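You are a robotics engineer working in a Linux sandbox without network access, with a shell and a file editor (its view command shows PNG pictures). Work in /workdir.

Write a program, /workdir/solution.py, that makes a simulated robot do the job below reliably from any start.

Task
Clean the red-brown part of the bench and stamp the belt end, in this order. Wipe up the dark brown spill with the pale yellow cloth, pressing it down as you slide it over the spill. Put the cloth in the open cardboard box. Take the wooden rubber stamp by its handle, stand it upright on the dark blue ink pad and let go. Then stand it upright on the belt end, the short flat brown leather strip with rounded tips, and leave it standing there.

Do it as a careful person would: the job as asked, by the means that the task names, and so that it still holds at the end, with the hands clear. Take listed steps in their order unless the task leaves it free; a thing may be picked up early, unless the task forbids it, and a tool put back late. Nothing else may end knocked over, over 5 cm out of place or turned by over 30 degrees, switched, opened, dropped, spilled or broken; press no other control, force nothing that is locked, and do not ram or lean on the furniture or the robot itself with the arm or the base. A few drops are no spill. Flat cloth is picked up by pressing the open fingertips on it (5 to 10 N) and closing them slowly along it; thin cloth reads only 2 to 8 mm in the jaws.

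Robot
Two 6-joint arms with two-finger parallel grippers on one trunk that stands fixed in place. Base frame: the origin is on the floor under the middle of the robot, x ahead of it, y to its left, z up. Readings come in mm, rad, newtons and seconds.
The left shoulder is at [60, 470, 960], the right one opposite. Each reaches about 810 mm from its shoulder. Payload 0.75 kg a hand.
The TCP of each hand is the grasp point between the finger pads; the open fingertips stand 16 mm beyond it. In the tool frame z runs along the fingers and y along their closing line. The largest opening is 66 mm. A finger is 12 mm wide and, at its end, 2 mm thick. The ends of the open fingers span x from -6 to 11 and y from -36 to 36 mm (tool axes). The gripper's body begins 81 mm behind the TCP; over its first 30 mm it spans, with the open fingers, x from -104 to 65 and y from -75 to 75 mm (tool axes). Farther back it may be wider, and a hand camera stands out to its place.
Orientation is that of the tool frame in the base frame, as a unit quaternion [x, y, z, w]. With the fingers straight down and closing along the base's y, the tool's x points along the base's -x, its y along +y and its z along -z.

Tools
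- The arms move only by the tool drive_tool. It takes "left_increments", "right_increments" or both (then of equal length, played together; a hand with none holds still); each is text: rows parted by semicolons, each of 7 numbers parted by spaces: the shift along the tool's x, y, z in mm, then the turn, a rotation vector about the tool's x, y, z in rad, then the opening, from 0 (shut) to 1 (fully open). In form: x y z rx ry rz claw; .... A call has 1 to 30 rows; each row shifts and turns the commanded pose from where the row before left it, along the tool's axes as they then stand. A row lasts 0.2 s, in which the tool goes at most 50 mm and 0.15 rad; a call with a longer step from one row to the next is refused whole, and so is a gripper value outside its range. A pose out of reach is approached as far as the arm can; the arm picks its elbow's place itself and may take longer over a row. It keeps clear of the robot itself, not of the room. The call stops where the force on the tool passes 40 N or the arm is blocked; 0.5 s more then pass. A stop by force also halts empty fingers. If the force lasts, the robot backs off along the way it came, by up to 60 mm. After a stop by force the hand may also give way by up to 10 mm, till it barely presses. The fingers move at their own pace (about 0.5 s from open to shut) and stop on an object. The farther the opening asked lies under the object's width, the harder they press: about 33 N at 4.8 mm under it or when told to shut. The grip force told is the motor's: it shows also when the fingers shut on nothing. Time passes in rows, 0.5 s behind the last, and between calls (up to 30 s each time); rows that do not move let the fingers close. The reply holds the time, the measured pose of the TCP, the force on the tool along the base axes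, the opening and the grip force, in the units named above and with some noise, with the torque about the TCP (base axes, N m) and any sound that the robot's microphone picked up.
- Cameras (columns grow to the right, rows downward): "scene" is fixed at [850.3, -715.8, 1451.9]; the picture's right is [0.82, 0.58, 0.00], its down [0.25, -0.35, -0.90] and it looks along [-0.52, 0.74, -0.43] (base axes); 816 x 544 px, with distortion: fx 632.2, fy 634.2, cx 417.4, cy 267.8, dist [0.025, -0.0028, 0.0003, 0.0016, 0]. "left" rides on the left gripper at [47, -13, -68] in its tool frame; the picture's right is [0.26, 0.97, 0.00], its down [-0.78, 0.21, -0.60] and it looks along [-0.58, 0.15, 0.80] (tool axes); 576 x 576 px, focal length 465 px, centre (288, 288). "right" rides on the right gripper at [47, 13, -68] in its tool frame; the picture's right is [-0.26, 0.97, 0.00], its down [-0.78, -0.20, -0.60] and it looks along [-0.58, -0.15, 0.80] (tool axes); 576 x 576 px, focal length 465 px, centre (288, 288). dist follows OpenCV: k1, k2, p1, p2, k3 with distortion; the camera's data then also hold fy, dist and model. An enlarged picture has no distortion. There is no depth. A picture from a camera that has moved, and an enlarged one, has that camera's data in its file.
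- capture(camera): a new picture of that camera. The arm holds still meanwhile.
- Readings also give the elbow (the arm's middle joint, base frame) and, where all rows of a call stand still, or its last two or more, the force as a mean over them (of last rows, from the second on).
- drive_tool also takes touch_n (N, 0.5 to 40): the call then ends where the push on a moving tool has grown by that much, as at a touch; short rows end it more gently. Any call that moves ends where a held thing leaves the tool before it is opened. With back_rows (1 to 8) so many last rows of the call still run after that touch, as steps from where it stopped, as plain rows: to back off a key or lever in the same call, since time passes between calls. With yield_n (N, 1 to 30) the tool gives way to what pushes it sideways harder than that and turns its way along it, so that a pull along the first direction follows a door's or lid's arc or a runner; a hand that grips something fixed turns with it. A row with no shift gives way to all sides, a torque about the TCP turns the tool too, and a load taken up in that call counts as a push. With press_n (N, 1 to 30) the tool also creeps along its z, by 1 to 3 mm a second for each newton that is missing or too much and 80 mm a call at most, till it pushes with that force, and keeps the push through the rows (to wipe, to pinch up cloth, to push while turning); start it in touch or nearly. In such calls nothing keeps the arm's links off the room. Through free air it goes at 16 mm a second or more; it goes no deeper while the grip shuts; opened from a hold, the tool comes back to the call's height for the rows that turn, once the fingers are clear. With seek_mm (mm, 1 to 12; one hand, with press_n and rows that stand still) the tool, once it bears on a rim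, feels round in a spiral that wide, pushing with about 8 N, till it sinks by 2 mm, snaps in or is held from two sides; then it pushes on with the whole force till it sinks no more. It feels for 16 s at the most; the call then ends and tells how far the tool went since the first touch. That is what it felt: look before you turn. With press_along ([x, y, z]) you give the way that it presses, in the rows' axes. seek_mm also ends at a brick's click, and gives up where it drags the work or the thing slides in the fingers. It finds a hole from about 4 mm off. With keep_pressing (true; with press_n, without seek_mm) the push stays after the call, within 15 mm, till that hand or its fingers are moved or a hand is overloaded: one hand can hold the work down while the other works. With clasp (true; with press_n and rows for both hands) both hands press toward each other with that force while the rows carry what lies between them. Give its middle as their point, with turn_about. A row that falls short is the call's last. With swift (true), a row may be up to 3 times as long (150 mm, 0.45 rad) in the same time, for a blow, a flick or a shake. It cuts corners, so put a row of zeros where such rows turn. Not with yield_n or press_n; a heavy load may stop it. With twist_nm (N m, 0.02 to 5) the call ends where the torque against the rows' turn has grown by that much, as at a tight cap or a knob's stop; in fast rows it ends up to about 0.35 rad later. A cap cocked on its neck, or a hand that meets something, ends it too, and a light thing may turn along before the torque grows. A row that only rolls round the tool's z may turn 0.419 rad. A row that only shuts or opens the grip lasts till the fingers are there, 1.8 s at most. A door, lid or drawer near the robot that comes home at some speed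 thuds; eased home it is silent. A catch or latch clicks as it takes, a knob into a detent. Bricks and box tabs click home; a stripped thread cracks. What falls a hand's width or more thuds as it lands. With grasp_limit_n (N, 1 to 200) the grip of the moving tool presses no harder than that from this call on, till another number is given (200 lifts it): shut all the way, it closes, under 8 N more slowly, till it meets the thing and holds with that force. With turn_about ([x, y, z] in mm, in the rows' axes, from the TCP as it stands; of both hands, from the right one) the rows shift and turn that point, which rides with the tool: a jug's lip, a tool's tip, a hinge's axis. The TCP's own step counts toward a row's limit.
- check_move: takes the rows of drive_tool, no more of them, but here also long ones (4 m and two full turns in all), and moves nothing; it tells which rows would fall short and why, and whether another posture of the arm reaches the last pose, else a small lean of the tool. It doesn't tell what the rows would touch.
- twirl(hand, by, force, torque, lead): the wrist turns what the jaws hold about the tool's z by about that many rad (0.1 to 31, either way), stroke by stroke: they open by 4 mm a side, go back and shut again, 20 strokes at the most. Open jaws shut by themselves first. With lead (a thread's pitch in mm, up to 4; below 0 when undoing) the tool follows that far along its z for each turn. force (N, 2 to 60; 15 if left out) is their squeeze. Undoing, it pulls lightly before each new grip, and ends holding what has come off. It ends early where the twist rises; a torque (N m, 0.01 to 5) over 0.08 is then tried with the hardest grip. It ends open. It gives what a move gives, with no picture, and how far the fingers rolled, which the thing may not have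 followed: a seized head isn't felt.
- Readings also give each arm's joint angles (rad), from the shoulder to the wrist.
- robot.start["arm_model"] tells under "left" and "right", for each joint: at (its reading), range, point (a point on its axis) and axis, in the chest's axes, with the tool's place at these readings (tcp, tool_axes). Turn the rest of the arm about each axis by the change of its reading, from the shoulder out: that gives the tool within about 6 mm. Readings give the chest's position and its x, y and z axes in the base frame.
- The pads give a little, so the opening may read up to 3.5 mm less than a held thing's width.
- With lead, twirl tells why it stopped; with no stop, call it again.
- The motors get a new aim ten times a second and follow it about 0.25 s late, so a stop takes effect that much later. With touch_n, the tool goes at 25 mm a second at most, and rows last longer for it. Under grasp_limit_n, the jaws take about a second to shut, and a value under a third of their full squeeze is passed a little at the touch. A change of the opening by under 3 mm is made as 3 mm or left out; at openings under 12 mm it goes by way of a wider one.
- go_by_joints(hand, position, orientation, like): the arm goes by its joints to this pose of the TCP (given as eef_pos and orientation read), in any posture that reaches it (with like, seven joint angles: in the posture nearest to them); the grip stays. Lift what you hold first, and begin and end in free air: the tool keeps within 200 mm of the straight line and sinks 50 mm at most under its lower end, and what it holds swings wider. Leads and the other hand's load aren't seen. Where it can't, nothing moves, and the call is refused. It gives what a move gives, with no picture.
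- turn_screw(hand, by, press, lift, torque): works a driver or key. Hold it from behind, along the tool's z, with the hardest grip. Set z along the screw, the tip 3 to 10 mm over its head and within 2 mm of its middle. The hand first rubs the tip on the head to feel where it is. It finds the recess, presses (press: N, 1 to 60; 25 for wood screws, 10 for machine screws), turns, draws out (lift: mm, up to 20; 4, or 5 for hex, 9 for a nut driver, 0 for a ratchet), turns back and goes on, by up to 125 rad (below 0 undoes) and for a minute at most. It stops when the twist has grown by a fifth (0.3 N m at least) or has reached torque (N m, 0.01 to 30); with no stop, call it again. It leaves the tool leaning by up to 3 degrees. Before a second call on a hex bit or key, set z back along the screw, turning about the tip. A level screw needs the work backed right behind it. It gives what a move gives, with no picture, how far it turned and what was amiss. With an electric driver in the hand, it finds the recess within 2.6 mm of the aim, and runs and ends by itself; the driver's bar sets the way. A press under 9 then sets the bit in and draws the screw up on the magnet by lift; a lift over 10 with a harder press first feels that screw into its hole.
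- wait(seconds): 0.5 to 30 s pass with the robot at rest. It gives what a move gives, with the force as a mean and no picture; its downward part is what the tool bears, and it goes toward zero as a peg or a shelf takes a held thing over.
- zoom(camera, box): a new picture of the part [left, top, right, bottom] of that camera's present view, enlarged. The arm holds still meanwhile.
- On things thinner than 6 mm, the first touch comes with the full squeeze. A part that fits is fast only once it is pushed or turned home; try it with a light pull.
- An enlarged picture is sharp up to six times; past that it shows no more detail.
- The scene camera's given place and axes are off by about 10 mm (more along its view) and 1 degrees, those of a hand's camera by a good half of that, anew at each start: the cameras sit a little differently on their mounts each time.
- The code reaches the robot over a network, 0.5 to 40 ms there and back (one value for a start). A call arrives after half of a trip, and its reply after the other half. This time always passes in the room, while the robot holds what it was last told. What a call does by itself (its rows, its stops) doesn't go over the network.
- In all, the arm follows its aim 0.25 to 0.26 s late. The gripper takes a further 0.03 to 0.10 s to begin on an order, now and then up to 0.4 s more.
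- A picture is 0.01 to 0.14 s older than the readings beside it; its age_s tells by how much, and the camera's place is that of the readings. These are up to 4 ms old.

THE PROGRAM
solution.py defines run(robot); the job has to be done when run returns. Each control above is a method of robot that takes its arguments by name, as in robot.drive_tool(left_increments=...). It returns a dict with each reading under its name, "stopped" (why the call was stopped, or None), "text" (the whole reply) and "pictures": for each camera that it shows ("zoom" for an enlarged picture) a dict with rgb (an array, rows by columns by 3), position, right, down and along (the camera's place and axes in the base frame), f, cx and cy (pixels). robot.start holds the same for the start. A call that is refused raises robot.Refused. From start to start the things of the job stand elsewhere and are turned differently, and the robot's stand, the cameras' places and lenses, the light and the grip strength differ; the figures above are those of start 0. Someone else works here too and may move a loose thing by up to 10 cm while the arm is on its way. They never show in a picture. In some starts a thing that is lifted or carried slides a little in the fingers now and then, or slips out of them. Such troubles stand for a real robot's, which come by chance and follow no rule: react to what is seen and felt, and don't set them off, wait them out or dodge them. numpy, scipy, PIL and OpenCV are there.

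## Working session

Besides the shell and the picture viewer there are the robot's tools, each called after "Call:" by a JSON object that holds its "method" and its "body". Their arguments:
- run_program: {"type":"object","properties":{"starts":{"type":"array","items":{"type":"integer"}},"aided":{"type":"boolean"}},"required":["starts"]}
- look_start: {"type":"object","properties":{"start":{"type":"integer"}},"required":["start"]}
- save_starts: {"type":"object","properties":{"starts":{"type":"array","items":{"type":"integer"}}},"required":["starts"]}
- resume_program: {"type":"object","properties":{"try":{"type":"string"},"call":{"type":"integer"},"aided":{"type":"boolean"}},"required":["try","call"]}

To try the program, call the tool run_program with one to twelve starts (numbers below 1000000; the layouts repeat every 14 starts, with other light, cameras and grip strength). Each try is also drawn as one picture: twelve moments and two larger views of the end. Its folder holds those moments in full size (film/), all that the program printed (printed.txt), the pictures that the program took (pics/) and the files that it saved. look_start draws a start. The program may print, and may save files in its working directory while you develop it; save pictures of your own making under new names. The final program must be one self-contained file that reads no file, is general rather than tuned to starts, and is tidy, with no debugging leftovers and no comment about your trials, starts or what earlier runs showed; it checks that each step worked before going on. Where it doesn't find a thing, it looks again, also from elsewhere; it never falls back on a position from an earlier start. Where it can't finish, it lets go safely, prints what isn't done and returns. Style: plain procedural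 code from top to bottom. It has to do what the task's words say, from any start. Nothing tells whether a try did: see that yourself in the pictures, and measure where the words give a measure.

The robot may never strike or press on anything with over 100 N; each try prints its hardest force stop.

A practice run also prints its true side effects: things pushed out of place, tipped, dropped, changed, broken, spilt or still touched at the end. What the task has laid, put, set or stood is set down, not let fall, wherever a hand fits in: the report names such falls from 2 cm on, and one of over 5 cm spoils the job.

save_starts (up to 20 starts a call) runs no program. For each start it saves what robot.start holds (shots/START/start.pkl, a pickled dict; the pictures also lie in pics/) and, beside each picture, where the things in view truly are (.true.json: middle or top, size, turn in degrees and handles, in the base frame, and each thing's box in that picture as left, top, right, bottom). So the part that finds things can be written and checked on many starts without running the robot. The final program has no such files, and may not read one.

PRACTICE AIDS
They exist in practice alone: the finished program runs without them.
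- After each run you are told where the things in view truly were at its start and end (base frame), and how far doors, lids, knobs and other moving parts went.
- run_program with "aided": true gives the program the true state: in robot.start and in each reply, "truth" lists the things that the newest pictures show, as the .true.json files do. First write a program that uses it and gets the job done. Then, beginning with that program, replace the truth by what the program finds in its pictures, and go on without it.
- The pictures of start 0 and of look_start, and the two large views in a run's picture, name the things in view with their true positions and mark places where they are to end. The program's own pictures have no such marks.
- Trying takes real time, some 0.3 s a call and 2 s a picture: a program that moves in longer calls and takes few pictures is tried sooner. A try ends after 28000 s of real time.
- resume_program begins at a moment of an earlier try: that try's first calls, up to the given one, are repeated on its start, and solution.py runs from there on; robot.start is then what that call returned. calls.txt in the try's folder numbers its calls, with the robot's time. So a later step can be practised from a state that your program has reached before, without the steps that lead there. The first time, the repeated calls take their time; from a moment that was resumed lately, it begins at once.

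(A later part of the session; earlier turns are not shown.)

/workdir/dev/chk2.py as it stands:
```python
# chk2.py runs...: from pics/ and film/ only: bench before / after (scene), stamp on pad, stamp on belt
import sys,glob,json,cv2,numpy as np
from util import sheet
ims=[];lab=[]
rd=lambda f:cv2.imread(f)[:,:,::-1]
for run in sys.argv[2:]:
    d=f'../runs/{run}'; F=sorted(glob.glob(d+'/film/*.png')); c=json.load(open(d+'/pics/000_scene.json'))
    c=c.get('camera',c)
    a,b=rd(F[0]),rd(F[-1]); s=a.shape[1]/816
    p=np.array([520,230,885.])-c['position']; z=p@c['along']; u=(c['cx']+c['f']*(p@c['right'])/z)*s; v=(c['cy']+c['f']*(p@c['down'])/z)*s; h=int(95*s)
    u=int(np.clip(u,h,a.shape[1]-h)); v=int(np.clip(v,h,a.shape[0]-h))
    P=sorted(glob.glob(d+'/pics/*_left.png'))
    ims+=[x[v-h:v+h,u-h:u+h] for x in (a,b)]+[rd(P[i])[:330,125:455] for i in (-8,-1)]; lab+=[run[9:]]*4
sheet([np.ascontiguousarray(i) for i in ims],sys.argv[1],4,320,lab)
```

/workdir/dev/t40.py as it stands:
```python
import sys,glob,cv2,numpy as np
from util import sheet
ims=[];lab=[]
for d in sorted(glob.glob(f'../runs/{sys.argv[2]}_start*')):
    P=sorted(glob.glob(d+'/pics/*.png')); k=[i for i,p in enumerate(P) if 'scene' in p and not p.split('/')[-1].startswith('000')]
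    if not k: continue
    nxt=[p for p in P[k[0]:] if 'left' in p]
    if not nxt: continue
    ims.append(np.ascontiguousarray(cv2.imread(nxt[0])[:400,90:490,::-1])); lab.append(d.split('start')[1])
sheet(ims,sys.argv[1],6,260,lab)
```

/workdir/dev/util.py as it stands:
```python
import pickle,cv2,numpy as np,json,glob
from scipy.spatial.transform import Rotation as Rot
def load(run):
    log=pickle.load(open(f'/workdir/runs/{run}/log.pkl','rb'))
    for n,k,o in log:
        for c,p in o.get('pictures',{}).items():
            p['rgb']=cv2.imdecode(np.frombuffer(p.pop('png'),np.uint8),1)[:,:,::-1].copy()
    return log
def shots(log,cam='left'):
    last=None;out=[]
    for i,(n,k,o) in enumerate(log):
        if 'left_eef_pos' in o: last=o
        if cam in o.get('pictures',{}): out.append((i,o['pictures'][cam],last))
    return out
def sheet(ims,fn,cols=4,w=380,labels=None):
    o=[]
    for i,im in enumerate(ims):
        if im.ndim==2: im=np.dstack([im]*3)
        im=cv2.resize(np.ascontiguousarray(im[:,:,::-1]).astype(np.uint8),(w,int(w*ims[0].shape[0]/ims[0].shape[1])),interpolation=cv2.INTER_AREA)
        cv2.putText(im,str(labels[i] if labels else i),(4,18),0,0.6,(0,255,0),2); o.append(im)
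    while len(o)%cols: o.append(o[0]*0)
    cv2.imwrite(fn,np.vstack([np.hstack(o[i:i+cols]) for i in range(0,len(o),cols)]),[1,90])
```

View /workdir/dev/a.jpg

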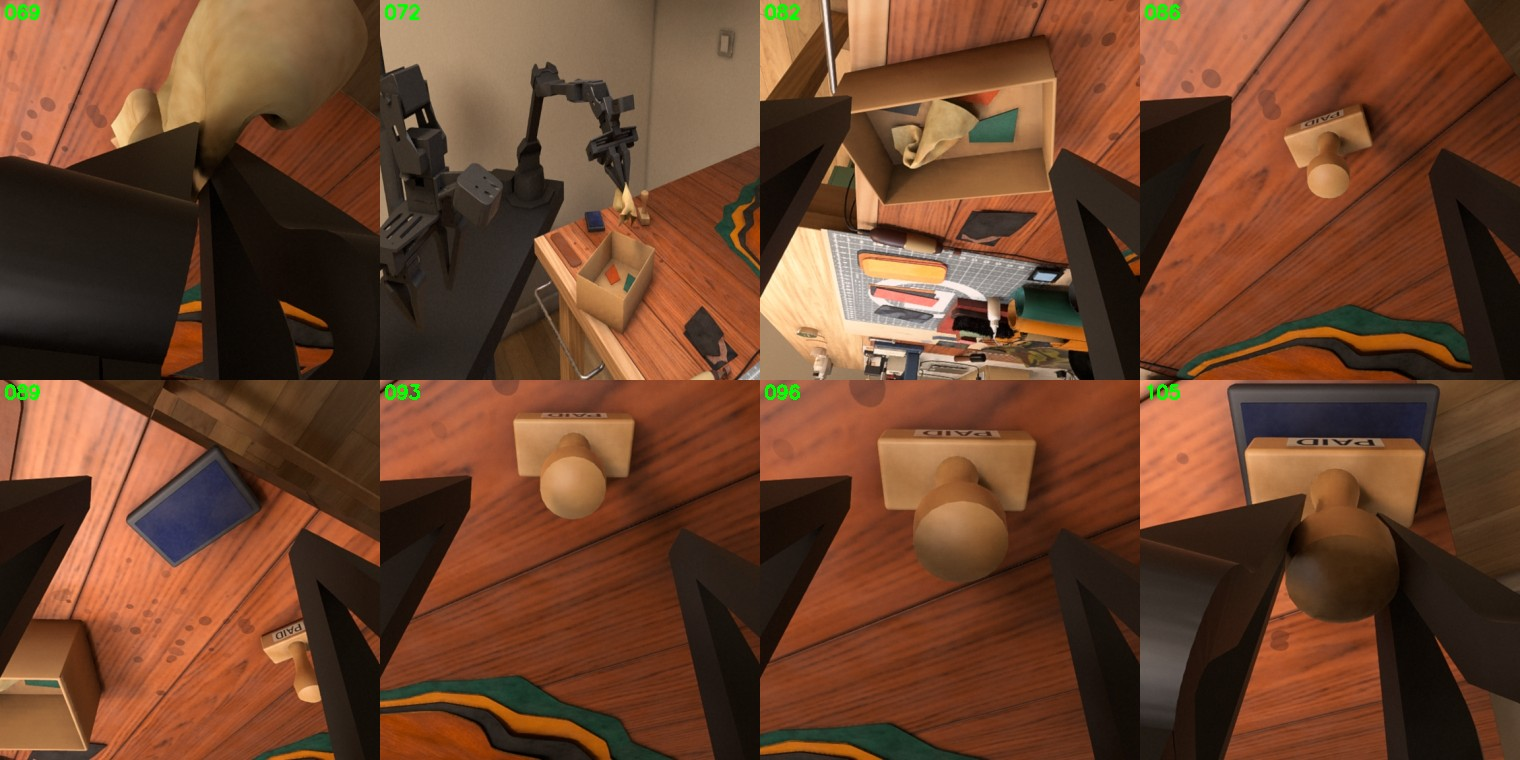

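Call:
{"method": "run_program", "body": {"starts": [933450,263518,163293,523082,975186,515875,838101,365757,118463,825366,94987,268532]}}

```text
start 933450: the program ran to its end; ended at 208 s after 123 calls; force stops 0; side effects: none; picture: runs/042_start933450/film.png
truly, at the start (base frame, mm): polishing cloth middle [736.0, 224.0, 886.0], its own corners [[636.0, 221.0, 886.0], [737.0, 128.0, 886.0], [833.0, 226.0, 888.0], [732.0, 319.0, 886.0]], 100% lying open; offcut box middle [536.0, -48.0, 920.0], turned 6.0 degrees; rubber stamp middle [542.0, 310.0, 924.0], turned 172.0 degrees; ink pad middle [452.0, 128.0, 892.0], turned 24.0 degrees; belt end blank middle [361.0, 78.0, 887.0], turned -45.0 degrees; small leather offcut middle [489.0, -21.0, 890.0], turned 23.0 degrees; small leather offcut middle [495.0, -83.0, 890.0], turned 4.0 degrees; small leather offcut middle [579.0, -13.0, 890.0], turned 2.0 degrees; small leather offcut middle [585.0, -74.0, 890.0], turned 7.0 degrees
truly, at the end (base frame, mm): polishing cloth middle [569.0, -48.0, 904.0], its own corners [[510.0, 1.0, 891.0], [564.0, -81.0, 892.0], [600.0, -48.0, 902.0], [565.0, -22.0, 899.0]], 33% lying open; offcut box middle [536.0, -48.0, 920.0], turned 6.0 degrees; rubber stamp middle [361.0, 78.0, 928.0], turned 135.0 degrees; ink pad middle [452.0, 128.0, 892.0], turned 24.0 degrees; belt end blank middle [361.0, 78.0, 887.0], turned -45.0 degrees; small leather offcut middle [489.0, -21.0, 890.0], turned 23.0 degrees; small leather offcut middle [495.0, -83.0, 890.0], turned 4.0 degrees; small leather offcut middle [579.0, -13.0, 890.0], turned 2.0 degrees; small leather offcut middle [585.0, -74.0, 890.0], turned 7.0 degrees
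truly, parts that move: sanding drum turns from 0 (shut) to 360 (open) degrees: 0 at the start, 0 to 0 on the way, 0 at the end; rotary tool switch slides from 0 (shut) to 7 (open) mm: 0 at the start, 0 to 0 on the way, 0 at the end
The job is done.

start 263518: the program ran to its end; ended at 190 s after 130 calls; force stops 0; side effects: none; picture: runs/042_start263518/film.png
truly, at the start (base frame, mm): polishing cloth middle [701.0, 259.0, 886.0], its own corners [[600.0, 256.0, 886.0], [702.0, 163.0, 886.0], [798.0, 261.0, 888.0], [697.0, 354.0, 886.0]], 100% lying open; offcut box middle [484.0, -34.0, 920.0], turned 40.0 degrees; rubber stamp middle [605.0, 343.0, 924.0], turned -66.0 degrees; ink pad middle [417.0, 266.0, 892.0], turned 86.0 degrees; belt end blank middle [325.0, 113.0, 887.0], turned -45.0 degrees; small leather offcut middle [430.0, -38.0, 890.0], turned 57.0 degrees
truly, at the end (base frame, mm): polishing cloth middle [497.0, -10.0, 905.0], its own corners [[475.0, 24.0, 892.0], [503.0, -30.0, 905.0], [518.0, -80.0, 890.0], [437.0, -40.0, 897.0]], 46% lying open; offcut box middle [484.0, -34.0, 920.0], turned 40.0 degrees; rubber stamp middle [326.0, 114.0, 928.0], turned -45.0 degrees; ink pad middle [417.0, 266.0, 892.0], turned 86.0 degrees; belt end blank middle [325.0, 113.0, 887.0], turned -45.0 degrees
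truly, parts that move: sanding drum turns from 0 (shut) to 360 (open) degrees: 0 at the start, 0 to 0 on the way, 0 at the end; rotary tool switch slides from 0 (shut) to 7 (open) mm: 0 at the start, 0 to 0 on the way, 0 at the end
The job is done.

start 163293: the program ran to its end; ended at 196 s after 125 calls; force stops 0; side effects: none; picture: runs/042_start163293/film.png
truly, at the start (base frame, mm): polishing cloth middle [701.0, 259.0, 886.0], its own corners [[600.0, 256.0, 886.0], [702.0, 163.0, 886.0], [798.0, 261.0, 888.0], [697.0, 354.0, 886.0]], 100% lying open; offcut box middle [555.0, -33.0, 920.0], turned -146.0 degrees; rubber stamp middle [538.0, 332.0, 924.0], turned 43.0 degrees; ink pad middle [422.0, 286.0, 892.0], turned 89.0 degrees; belt end blank middle [325.0, 113.0, 887.0], turned -45.0 degrees
truly, at the end (base frame, mm): polishing cloth middle [578.0, -14.0, 906.0], its own corners [[519.0, 2.0, 892.0], [583.0, -22.0, 892.0], [615.0, -41.0, 896.0], [578.0, 27.0, 893.0]], 32% lying open; offcut box middle [555.0, -33.0, 920.0], turned -146.0 degrees; rubber stamp middle [327.0, 114.0, 928.0], turned 135.0 degrees; ink pad middle [422.0, 286.0, 892.0], turned 89.0 degrees; belt end blank middle [325.0, 113.0, 887.0], turned -45.0 degrees
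truly, parts that move: sanding drum turns from 0 (shut) to 360 (open) degrees: 0 at the start, 0 to 0 on the way, 0 at the end; rotary tool switch slides from 0 (shut) to 7 (open) mm: 0 at the start, 0 to 0 on the way, 0 at the end
The job is done.

start 523082: the program ran to its end; ended at 211 s after 128 calls; force stops 0; side effects: none; picture: runs/042_start523082/film.png
truly, at the start (base frame, mm): polishing cloth middle [736.0, 224.0, 886.0], its own corners [[636.0, 221.0, 886.0], [737.0, 128.0, 886.0], [833.0, 226.0, 888.0], [732.0, 319.0, 886.0]], 100% lying open; offcut box middle [536.0, -48.0, 920.0], turned 6.0 degrees; rubber stamp middle [542.0, 310.0, 924.0], turned 172.0 degrees; ink pad middle [452.0, 128.0, 892.0], turned 24.0 degrees; belt end blank middle [361.0, 78.0, 887.0], turned -45.0 degrees; small leather offcut middle [489.0, -21.0, 890.0], turned 23.0 degrees
truly, at the end (base frame, mm): polishing cloth middle [560.0, -59.0, 902.0], its own corners [[498.0, -9.0, 892.0], [577.0, -96.0, 893.0], [607.0, -44.0, 897.0], [551.0, -35.0, 891.0]], 34% lying open; offcut box middle [536.0, -48.0, 920.0], turned 6.0 degrees; rubber stamp middle [362.0, 79.0, 928.0], turned 135.0 degrees; ink pad middle [452.0, 128.0, 892.0], turned 24.0 degrees; belt end blank middle [361.0, 78.0, 887.0], turned -45.0 degrees
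truly, parts that move: rotary tool switch slides from 0 (shut) to 7 (open) mm: 0 at the start, 0 to 0 on the way, 0 at the end
The job is done.

start 975186: the program ran to its end; ended at 193 s after 128 calls; force stops 0; side effects: none; picture: runs/042_start975186/film.png
truly, at the start (base frame, mm): polishing cloth middle [701.0, 259.0, 886.0], its own corners [[600.0, 256.0, 886.0], [702.0, 163.0, 886.0], [798.0, 261.0, 888.0], [697.0, 354.0, 886.0]], 100% lying open; offcut box middle [489.0, -6.0, 920.0], turned -103.0 degrees; rubber stamp middle [503.0, 394.0, 924.0], turned -25.0 degrees; ink pad middle [373.0, 225.0, 892.0], turned -72.0 degrees; belt end blank middle [325.0, 113.0, 887.0], turned -45.0 degrees; small leather offcut middle [468.0, 43.0, 890.0], turned -104.0 degrees
truly, at the end (base frame, mm): polishing cloth middle [486.0, -31.0, 906.0], its own corners [[419.0, -14.0, 890.0], [487.0, -6.0, 890.0], [543.0, -63.0, 890.0], [482.0, 11.0, 890.0]], 32% lying open; offcut box middle [489.0, -6.0, 920.0], turned -103.0 degrees; rubber stamp middle [326.0, 114.0, 928.0], turned -45.0 degrees; ink pad middle [373.0, 225.0, 892.0], turned -72.0 degrees; belt end blank middle [325.0, 113.0, 887.0], turned -45.0 degrees; small leather offcut middle [468.0, 43.0, 890.0], turned -104.0 degrees
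truly, parts that move: rotary tool switch slides from 0 (shut) to 7 (open) mm: 0 at the start, 0 to 0 on the way, 0 at the end
The job is done.

start 515875: the program ran to its end; ended at 203 s after 128 calls; force stops 0; side effects: none; picture: runs/042_start515875/film.png
truly, at the start (base frame, mm): polishing cloth middle [701.0, 259.0, 886.0], its own corners [[600.0, 256.0, 886.0], [702.0, 163.0, 886.0], [798.0, 261.0, 888.0], [697.0, 354.0, 886.0]], 100% lying open; offcut box middle [549.0, -21.0, 920.0], turned 38.0 degrees; rubber stamp middle [576.0, 297.0, 924.0], turned 156.0 degrees; ink pad middle [445.0, 124.0, 892.0], turned -56.0 degrees; belt end blank middle [325.0, 113.0, 887.0], turned -45.0 degrees
truly, at the end (base frame, mm): polishing cloth middle [561.0, 0.0, 904.0], its own corners [[493.0, -16.0, 892.0], [550.0, -30.0, 904.0], [584.0, -20.0, 891.0], [566.0, 62.0, 890.0]], 43% lying open; offcut box middle [549.0, -21.0, 920.0], turned 38.0 degrees; rubber stamp middle [327.0, 111.0, 928.0], turned 135.0 degrees; ink pad middle [445.0, 124.0, 892.0], turned -56.0 degrees; belt end blank middle [325.0, 113.0, 887.0], turned -45.0 degrees
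truly, parts that move: sanding drum turns from 0 (shut) to 360 (open) degrees: 0 at the start, 0 to 0 on the way, 0 at the end; rotary tool switch slides from 0 (shut) to 7 (open) mm: 0 at the start, 0 to 0 on the way, 0 at the end
The job is done.

start 838101: the program ran to its end; ended at 197 s after 127 calls; force stops 0; side effects: none; picture: runs/042_start838101/film.png
truly, at the start (base frame, mm): polishing cloth middle [701.0, 259.0, 886.0], its own corners [[600.0, 256.0, 886.0], [702.0, 163.0, 886.0], [798.0, 261.0, 888.0], [697.0, 354.0, 886.0]], 100% lying open; offcut box middle [559.0, -85.0, 920.0], turned 132.0 degrees; rubber stamp middle [539.0, 410.0, 924.0], turned 146.0 degrees; ink pad middle [448.0, 107.0, 892.0], turned 138.0 degrees; belt end blank middle [325.0, 113.0, 887.0], turned -45.0 degrees
truly, at the end (base frame, mm): polishing cloth middle [553.0, -70.0, 904.0], its own corners [[489.0, -19.0, 891.0], [558.0, -95.0, 890.0], [617.0, -56.0, 892.0], [553.0, -55.0, 890.0]], 40% lying open; offcut box middle [559.0, -85.0, 920.0], turned 132.0 degrees; rubber stamp middle [326.0, 113.0, 928.0], turned 135.0 degrees; ink pad middle [448.0, 107.0, 892.0], turned 138.0 degrees; belt end blank middle [325.0, 113.0, 887.0], turned -45.0 degrees
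truly, parts that move: sanding drum turns from 0 (shut) to 360 (open) degrees: 0 at the start, 0 to 0 on the way, 0 at the end; rotary tool switch slides from 0 (shut) to 7 (open) mm: 0 at the start, 0 to 0 on the way, 0 at the end
The job is done.

start 365757: the program ran to its end; ended at 203 s after 129 calls; force stops 0; side effects: none; picture: runs/042_start365757/film.png
truly, at the start (base frame, mm): polishing cloth middle [701.0, 259.0, 886.0], its own corners [[600.0, 256.0, 886.0], [702.0, 163.0, 886.0], [798.0, 261.0, 888.0], [697.0, 354.0, 886.0]], 100% lying open; offcut box middle [510.0, -6.0, 920.0], turned -109.0 degrees; rubber stamp middle [564.0, 316.0, 924.0], turned -73.0 degrees; ink pad middle [394.0, 258.0, 892.0], turned -69.0 degrees; belt end blank middle [325.0, 113.0, 887.0], turned -45.0 degrees; small leather offcut middle [495.0, 45.0, 890.0], turned -111.0 degrees; small leather offcut middle [465.0, -39.0, 890.0], turned -108.0 degrees
truly, at the end (base frame, mm): polishing cloth middle [509.0, -37.0, 909.0], its own corners [[517.0, 21.0, 890.0], [518.0, -21.0, 892.0], [484.0, -77.0, 890.0], [520.0, -19.0, 890.0]], 32% lying open; offcut box middle [510.0, -6.0, 920.0], turned -109.0 degrees; rubber stamp middle [327.0, 113.0, 928.0], turned -45.0 degrees; ink pad middle [394.0, 258.0, 892.0], turned -69.0 degrees; belt end blank middle [325.0, 113.0, 887.0], turned -45.0 degrees; small leather offcut middle [495.0, 45.0, 890.0], turned -111.0 degrees
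truly, parts that move: sanding drum turns from 0 (shut) to 360 (open) degrees: 0 at the start, 0 to 0 on the way, 0 at the end; rotary tool switch slides from 0 (shut) to 7 (open) mm: 0 at the start, 0 to 0 on the way, 0 at the end
The job is done.

start 118463: the program ran to its end; ended at 204 s after 126 calls; force stops 0; side effects: none; picture: runs/042_start118463/film.png
truly, at the start (base frame, mm): polishing cloth middle [701.0, 259.0, 886.0], its own corners [[600.0, 256.0, 886.0], [702.0, 163.0, 886.0], [798.0, 261.0, 888.0], [697.0, 354.0, 886.0]], 100% lying open; offcut box middle [523.0, -23.0, 920.0], turned -125.0 degrees; rubber stamp middle [506.0, 342.0, 924.0], turned -166.0 degrees; ink pad middle [409.0, 283.0, 892.0], turned 142.0 degrees; belt end blank middle [325.0, 113.0, 887.0], turned -45.0 degrees
truly, at the end (base frame, mm): polishing cloth middle [501.0, -53.0, 904.0], its own corners [[474.0, 1.0, 894.0], [500.0, -82.0, 893.0], [571.0, -55.0, 890.0], [513.0, -23.0, 890.0]], 35% lying open; offcut box middle [523.0, -23.0, 920.0], turned -125.0 degrees; rubber stamp middle [322.0, 113.0, 928.0], turned -45.0 degrees; ink pad middle [409.0, 283.0, 892.0], turned 142.0 degrees; belt end blank middle [325.0, 113.0, 887.0], turned -45.0 degrees
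truly, parts that move: sanding drum turns from 0 (shut) to 360 (open) degrees: 0 at the start, 0 to 0 on the way, 0 at the end; rotary tool switch slides from 0 (shut) to 7 (open) mm: 0 at the start, 0 to 0 on the way, 0 at the end
The job is done.

start 825366: the program ran to its end; ended at 188 s after 124 calls; force stops 0; side effects: none; picture: runs/042_start825366/film.png
truly, at the start (base frame, mm): polishing cloth middle [701.0, 259.0, 886.0], its own corners [[600.0, 256.0, 886.0], [702.0, 163.0, 886.0], [798.0, 261.0, 888.0], [697.0, 354.0, 886.0]], 100% lying open; offcut box middle [484.0, -34.0, 920.0], turned 40.0 degrees; rubber stamp middle [605.0, 343.0, 924.0], turned -66.0 degrees; ink pad middle [417.0, 266.0, 892.0], turned 86.0 degrees; belt end blank middle [325.0, 113.0, 887.0], turned -45.0 degrees; small leather offcut middle [430.0, -38.0, 890.0], turned 57.0 degrees
truly, at the end (base frame, mm): polishing cloth middle [496.0, -17.0, 903.0], its own corners [[472.0, 20.0, 892.0], [485.0, -43.0, 905.0], [514.0, -91.0, 890.0], [435.0, -28.0, 892.0]], 42% lying open; offcut box middle [484.0, -34.0, 920.0], turned 40.0 degrees; rubber stamp middle [325.0, 114.0, 928.0], turned -45.0 degrees; ink pad middle [417.0, 266.0, 892.0], turned 86.0 degrees; belt end blank middle [325.0, 113.0, 887.0], turned -45.0 degrees
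truly, parts that move: sanding drum turns from 0 (shut) to 360 (open) degrees: 0 at the start, 0 to 0 on the way, 0 at the end; rotary tool switch slides from 0 (shut) to 7 (open) mm: 0 at the start, 0 to 0 on the way, 0 at the end
The job is done.

start 94987: the program ran to its end; ended at 193 s after 126 calls; force stops 0; side effects: none; picture: runs/042_start94987/film.png
truly, at the start (base frame, mm): polishing cloth middle [701.0, 259.0, 886.0], its own corners [[600.0, 256.0, 886.0], [702.0, 163.0, 886.0], [798.0, 261.0, 888.0], [697.0, 354.0, 886.0]], 100% lying open; offcut box middle [555.0, -33.0, 920.0], turned -146.0 degrees; rubber stamp middle [538.0, 332.0, 924.0], turned 43.0 degrees; ink pad middle [422.0, 286.0, 892.0], turned 89.0 degrees; belt end blank middle [325.0, 113.0, 887.0], turned -45.0 degrees
truly, at the end (base frame, mm): offcut box middle [555.0, -33.0, 920.0], turned -146.0 degrees; rubber stamp middle [325.0, 114.0, 928.0], turned 134.0 degrees; ink pad middle [422.0, 286.0, 892.0], turned 90.0 degrees; belt end blank middle [325.0, 113.0, 887.0], turned -45.0 degrees
truly, parts that move: sanding drum turns from 0 (shut) to 360 (open) degrees: 0 at the start, 0 to 0 on the way, 0 at the end; rotary tool switch slides from 0 (shut) to 7 (open) mm: 0 at the start, 0 to 0 on the way, 0 at the end
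The job is done.

start 268532: the program ran to its end; ended at 197 s after 124 calls; force stops 0; side effects: none; picture: runs/042_start268532/film.png
truly, at the start (base frame, mm): polishing cloth middle [736.0, 224.0, 886.0], its own corners [[636.0, 221.0, 886.0], [737.0, 128.0, 886.0], [833.0, 226.0, 888.0], [732.0, 319.0, 886.0]], 100% lying open; offcut box middle [605.0, -55.0, 920.0], turned 55.0 degrees; rubber stamp middle [547.0, 354.0, 924.0], turned -154.0 degrees; ink pad middle [441.0, 130.0, 892.0], turned -35.0 degrees; belt end blank middle [361.0, 78.0, 887.0], turned -45.0 degrees
truly, at the end (base frame, mm): polishing cloth middle [589.0, -87.0, 902.0], its own corners [[536.0, -42.0, 890.0], [596.0, -144.0, 894.0], [647.0, -64.0, 894.0], [561.0, -95.0, 892.0]], 36% lying open; offcut box middle [605.0, -55.0, 920.0], turned 55.0 degrees; rubber stamp middle [361.0, 78.0, 928.0], turned -45.0 degrees; ink pad middle [441.0, 130.0, 892.0], turned -35.0 degrees; belt end blank middle [361.0, 78.0, 887.0], turned -45.0 degrees
truly, parts that move: sanding drum turns from 0 (shut) to 360 (open) degrees: 0 at the start, 0 to 0 on the way, 0 at the end; rotary tool switch slides from 0 (shut) to 7 (open) mm: 0 at the start, 0 to 0 on the way, 0 at the end
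The job is done.
```

```bash
cd /workdir/dev; python chk2.py a.jpg 042_start933450 042_start263518 042_start163293 042_start523082; python chk2.py b.jpg 042_start975186 042_start515875 042_start838101 042_start365757; python chk2.py c.jpg 042_start118463 042_start825366 042_start94987 042_start268532; python t40.py d.jpg 042; cmp ../solution.py final_f.py && cmp ../solution.py ../runs/042_start268532/solution.py && echo "solution.py is the tested file"; grep -nE "open\(|pickle|imread|imwrite|truth|note\(|spy\(|print\(|^import|^from" ../solution.py; grep -niE "#.*(trial|start [0-9]|run [0-9]|earlier run)" ../solution.py; cat ../runs/04[12]_start*/printed.txt | sort | uniq -c
```

```text
solution.py is the tested file
7:from contextlib import suppress
8:from itertools import product
9:from types import SimpleNamespace
11:import cv2
12:import numpy as np
13:from scipy.ndimage import gaussian_filter1d, median_filter
14:from scipy.optimize import least_squares
15:from scipy.spatial.distance import cdist
16:from scipy.spatial.transform import Rotation
1385:        print("The job is done.")
1387:        print(f"Stopped: {trouble}. Not done: {'; '.join(to_do)}.")
     24 The job is done.
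```

View /workdir/dev/a.jpg

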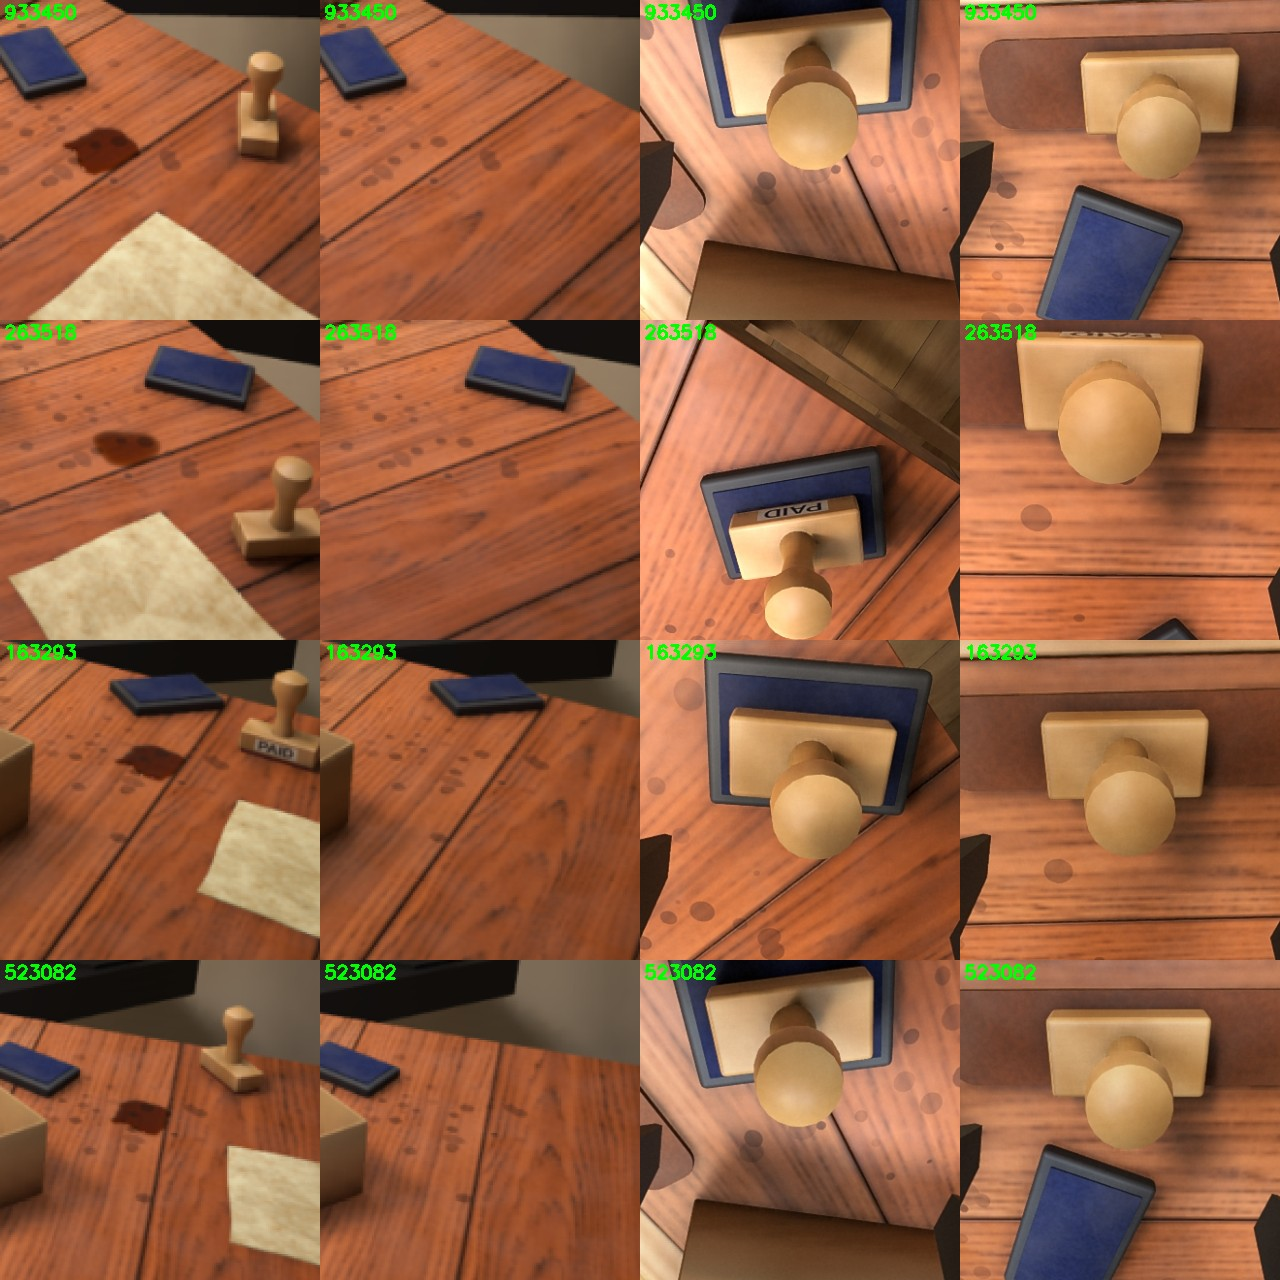

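View /workdir/dev/b.jpg

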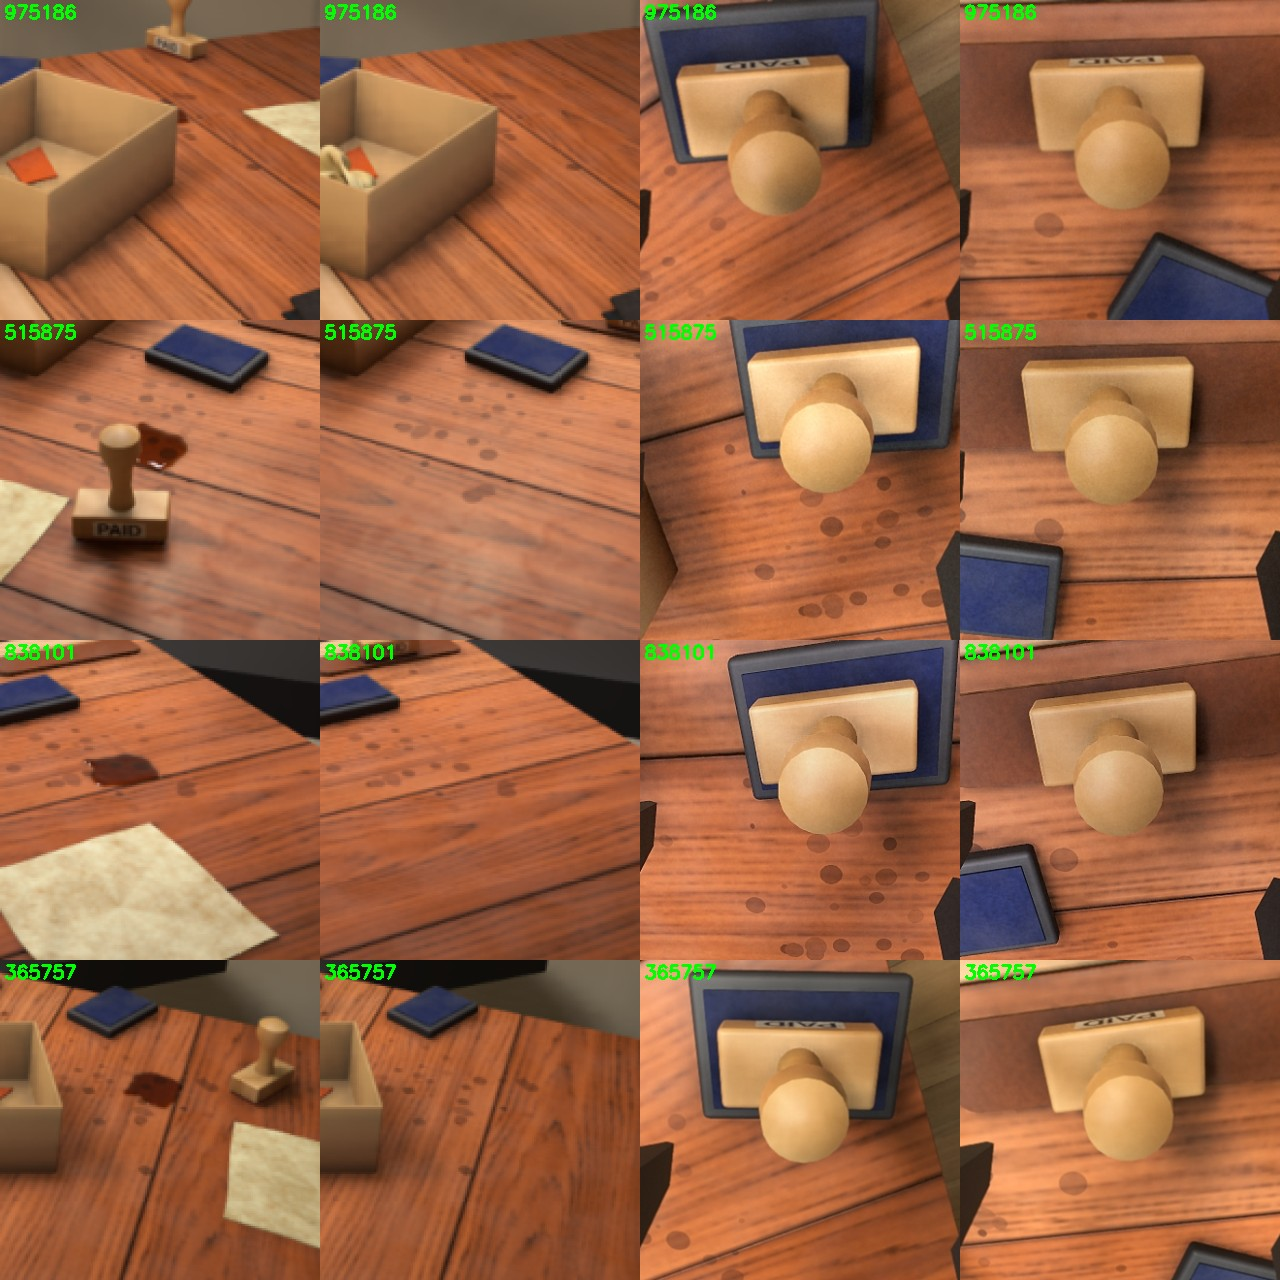

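View /workdir/dev/c.jpg

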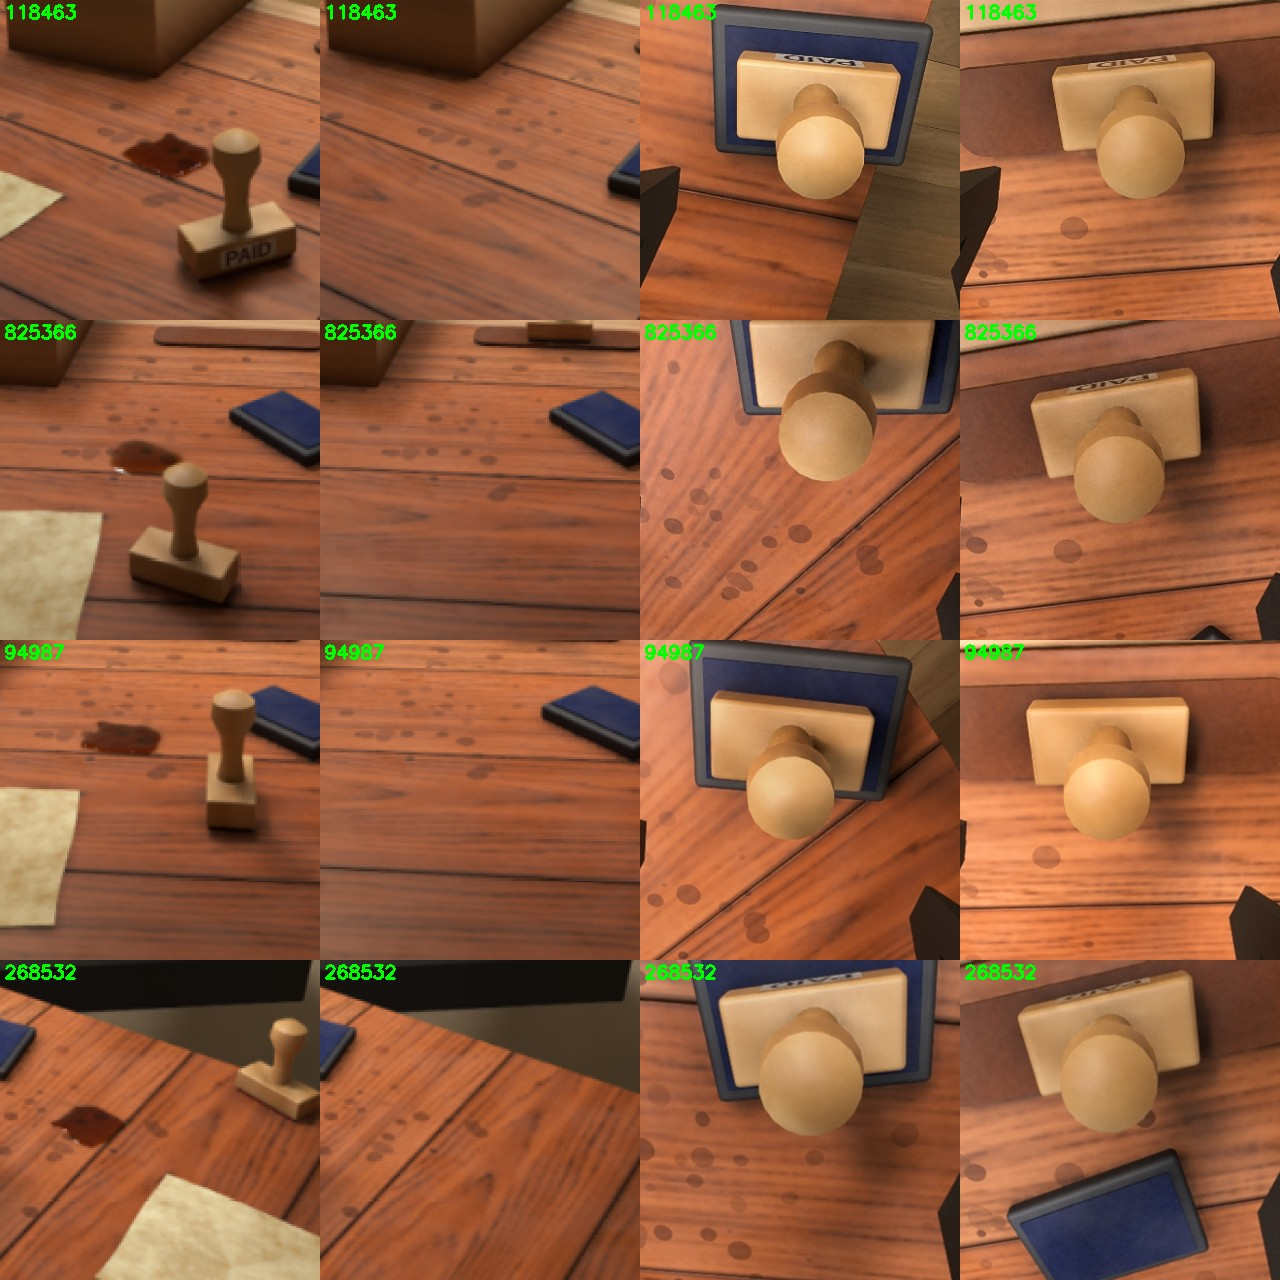

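View /workdir/dev/d.jpg

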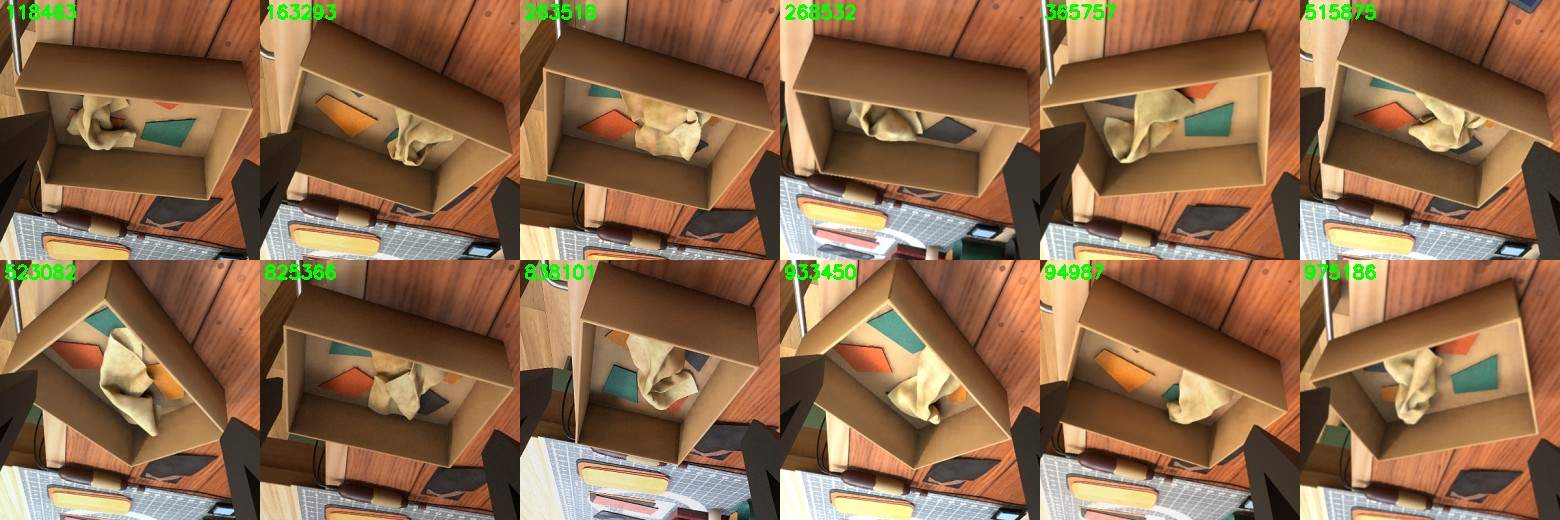

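```bash
cd /workdir/dev && python - <<'E'
import glob,cv2
from util import sheet
ims=[];lab=[]
for r in ('042_start975186','041_start749533'):
    P=sorted(glob.glob(f'../runs/{r}/pics/*_left.png'))
    for i in (1,10,12,13):
        ims.append(cv2.imread(P[i])[:,:,::-1]); lab.append(r[9:]+':'+P[i].split('/')[-1][:3])
sheet(ims,'a.jpg',4,380,lab)
E
```

```text
(no output)
```

View /workdir/dev/a.jpg

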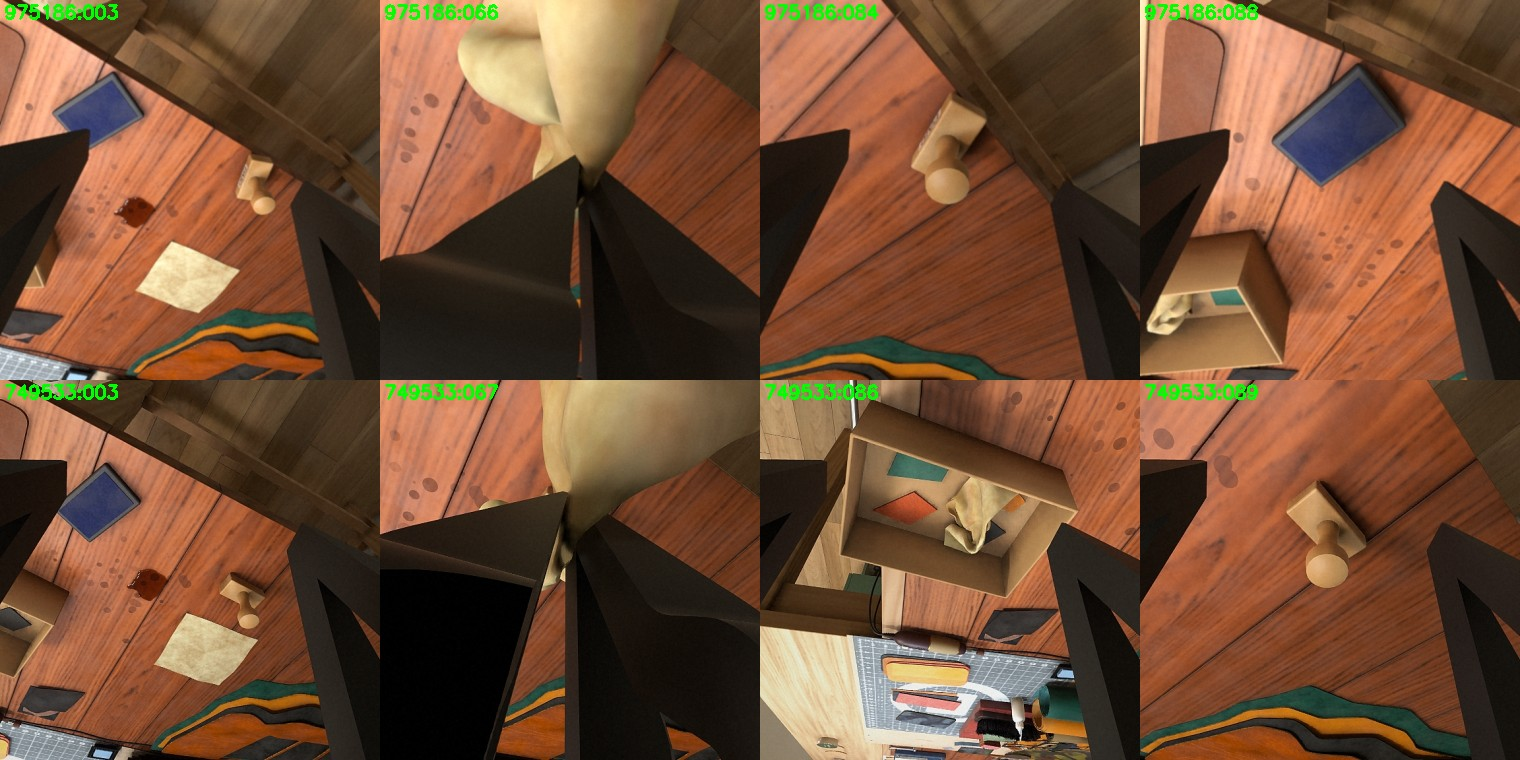

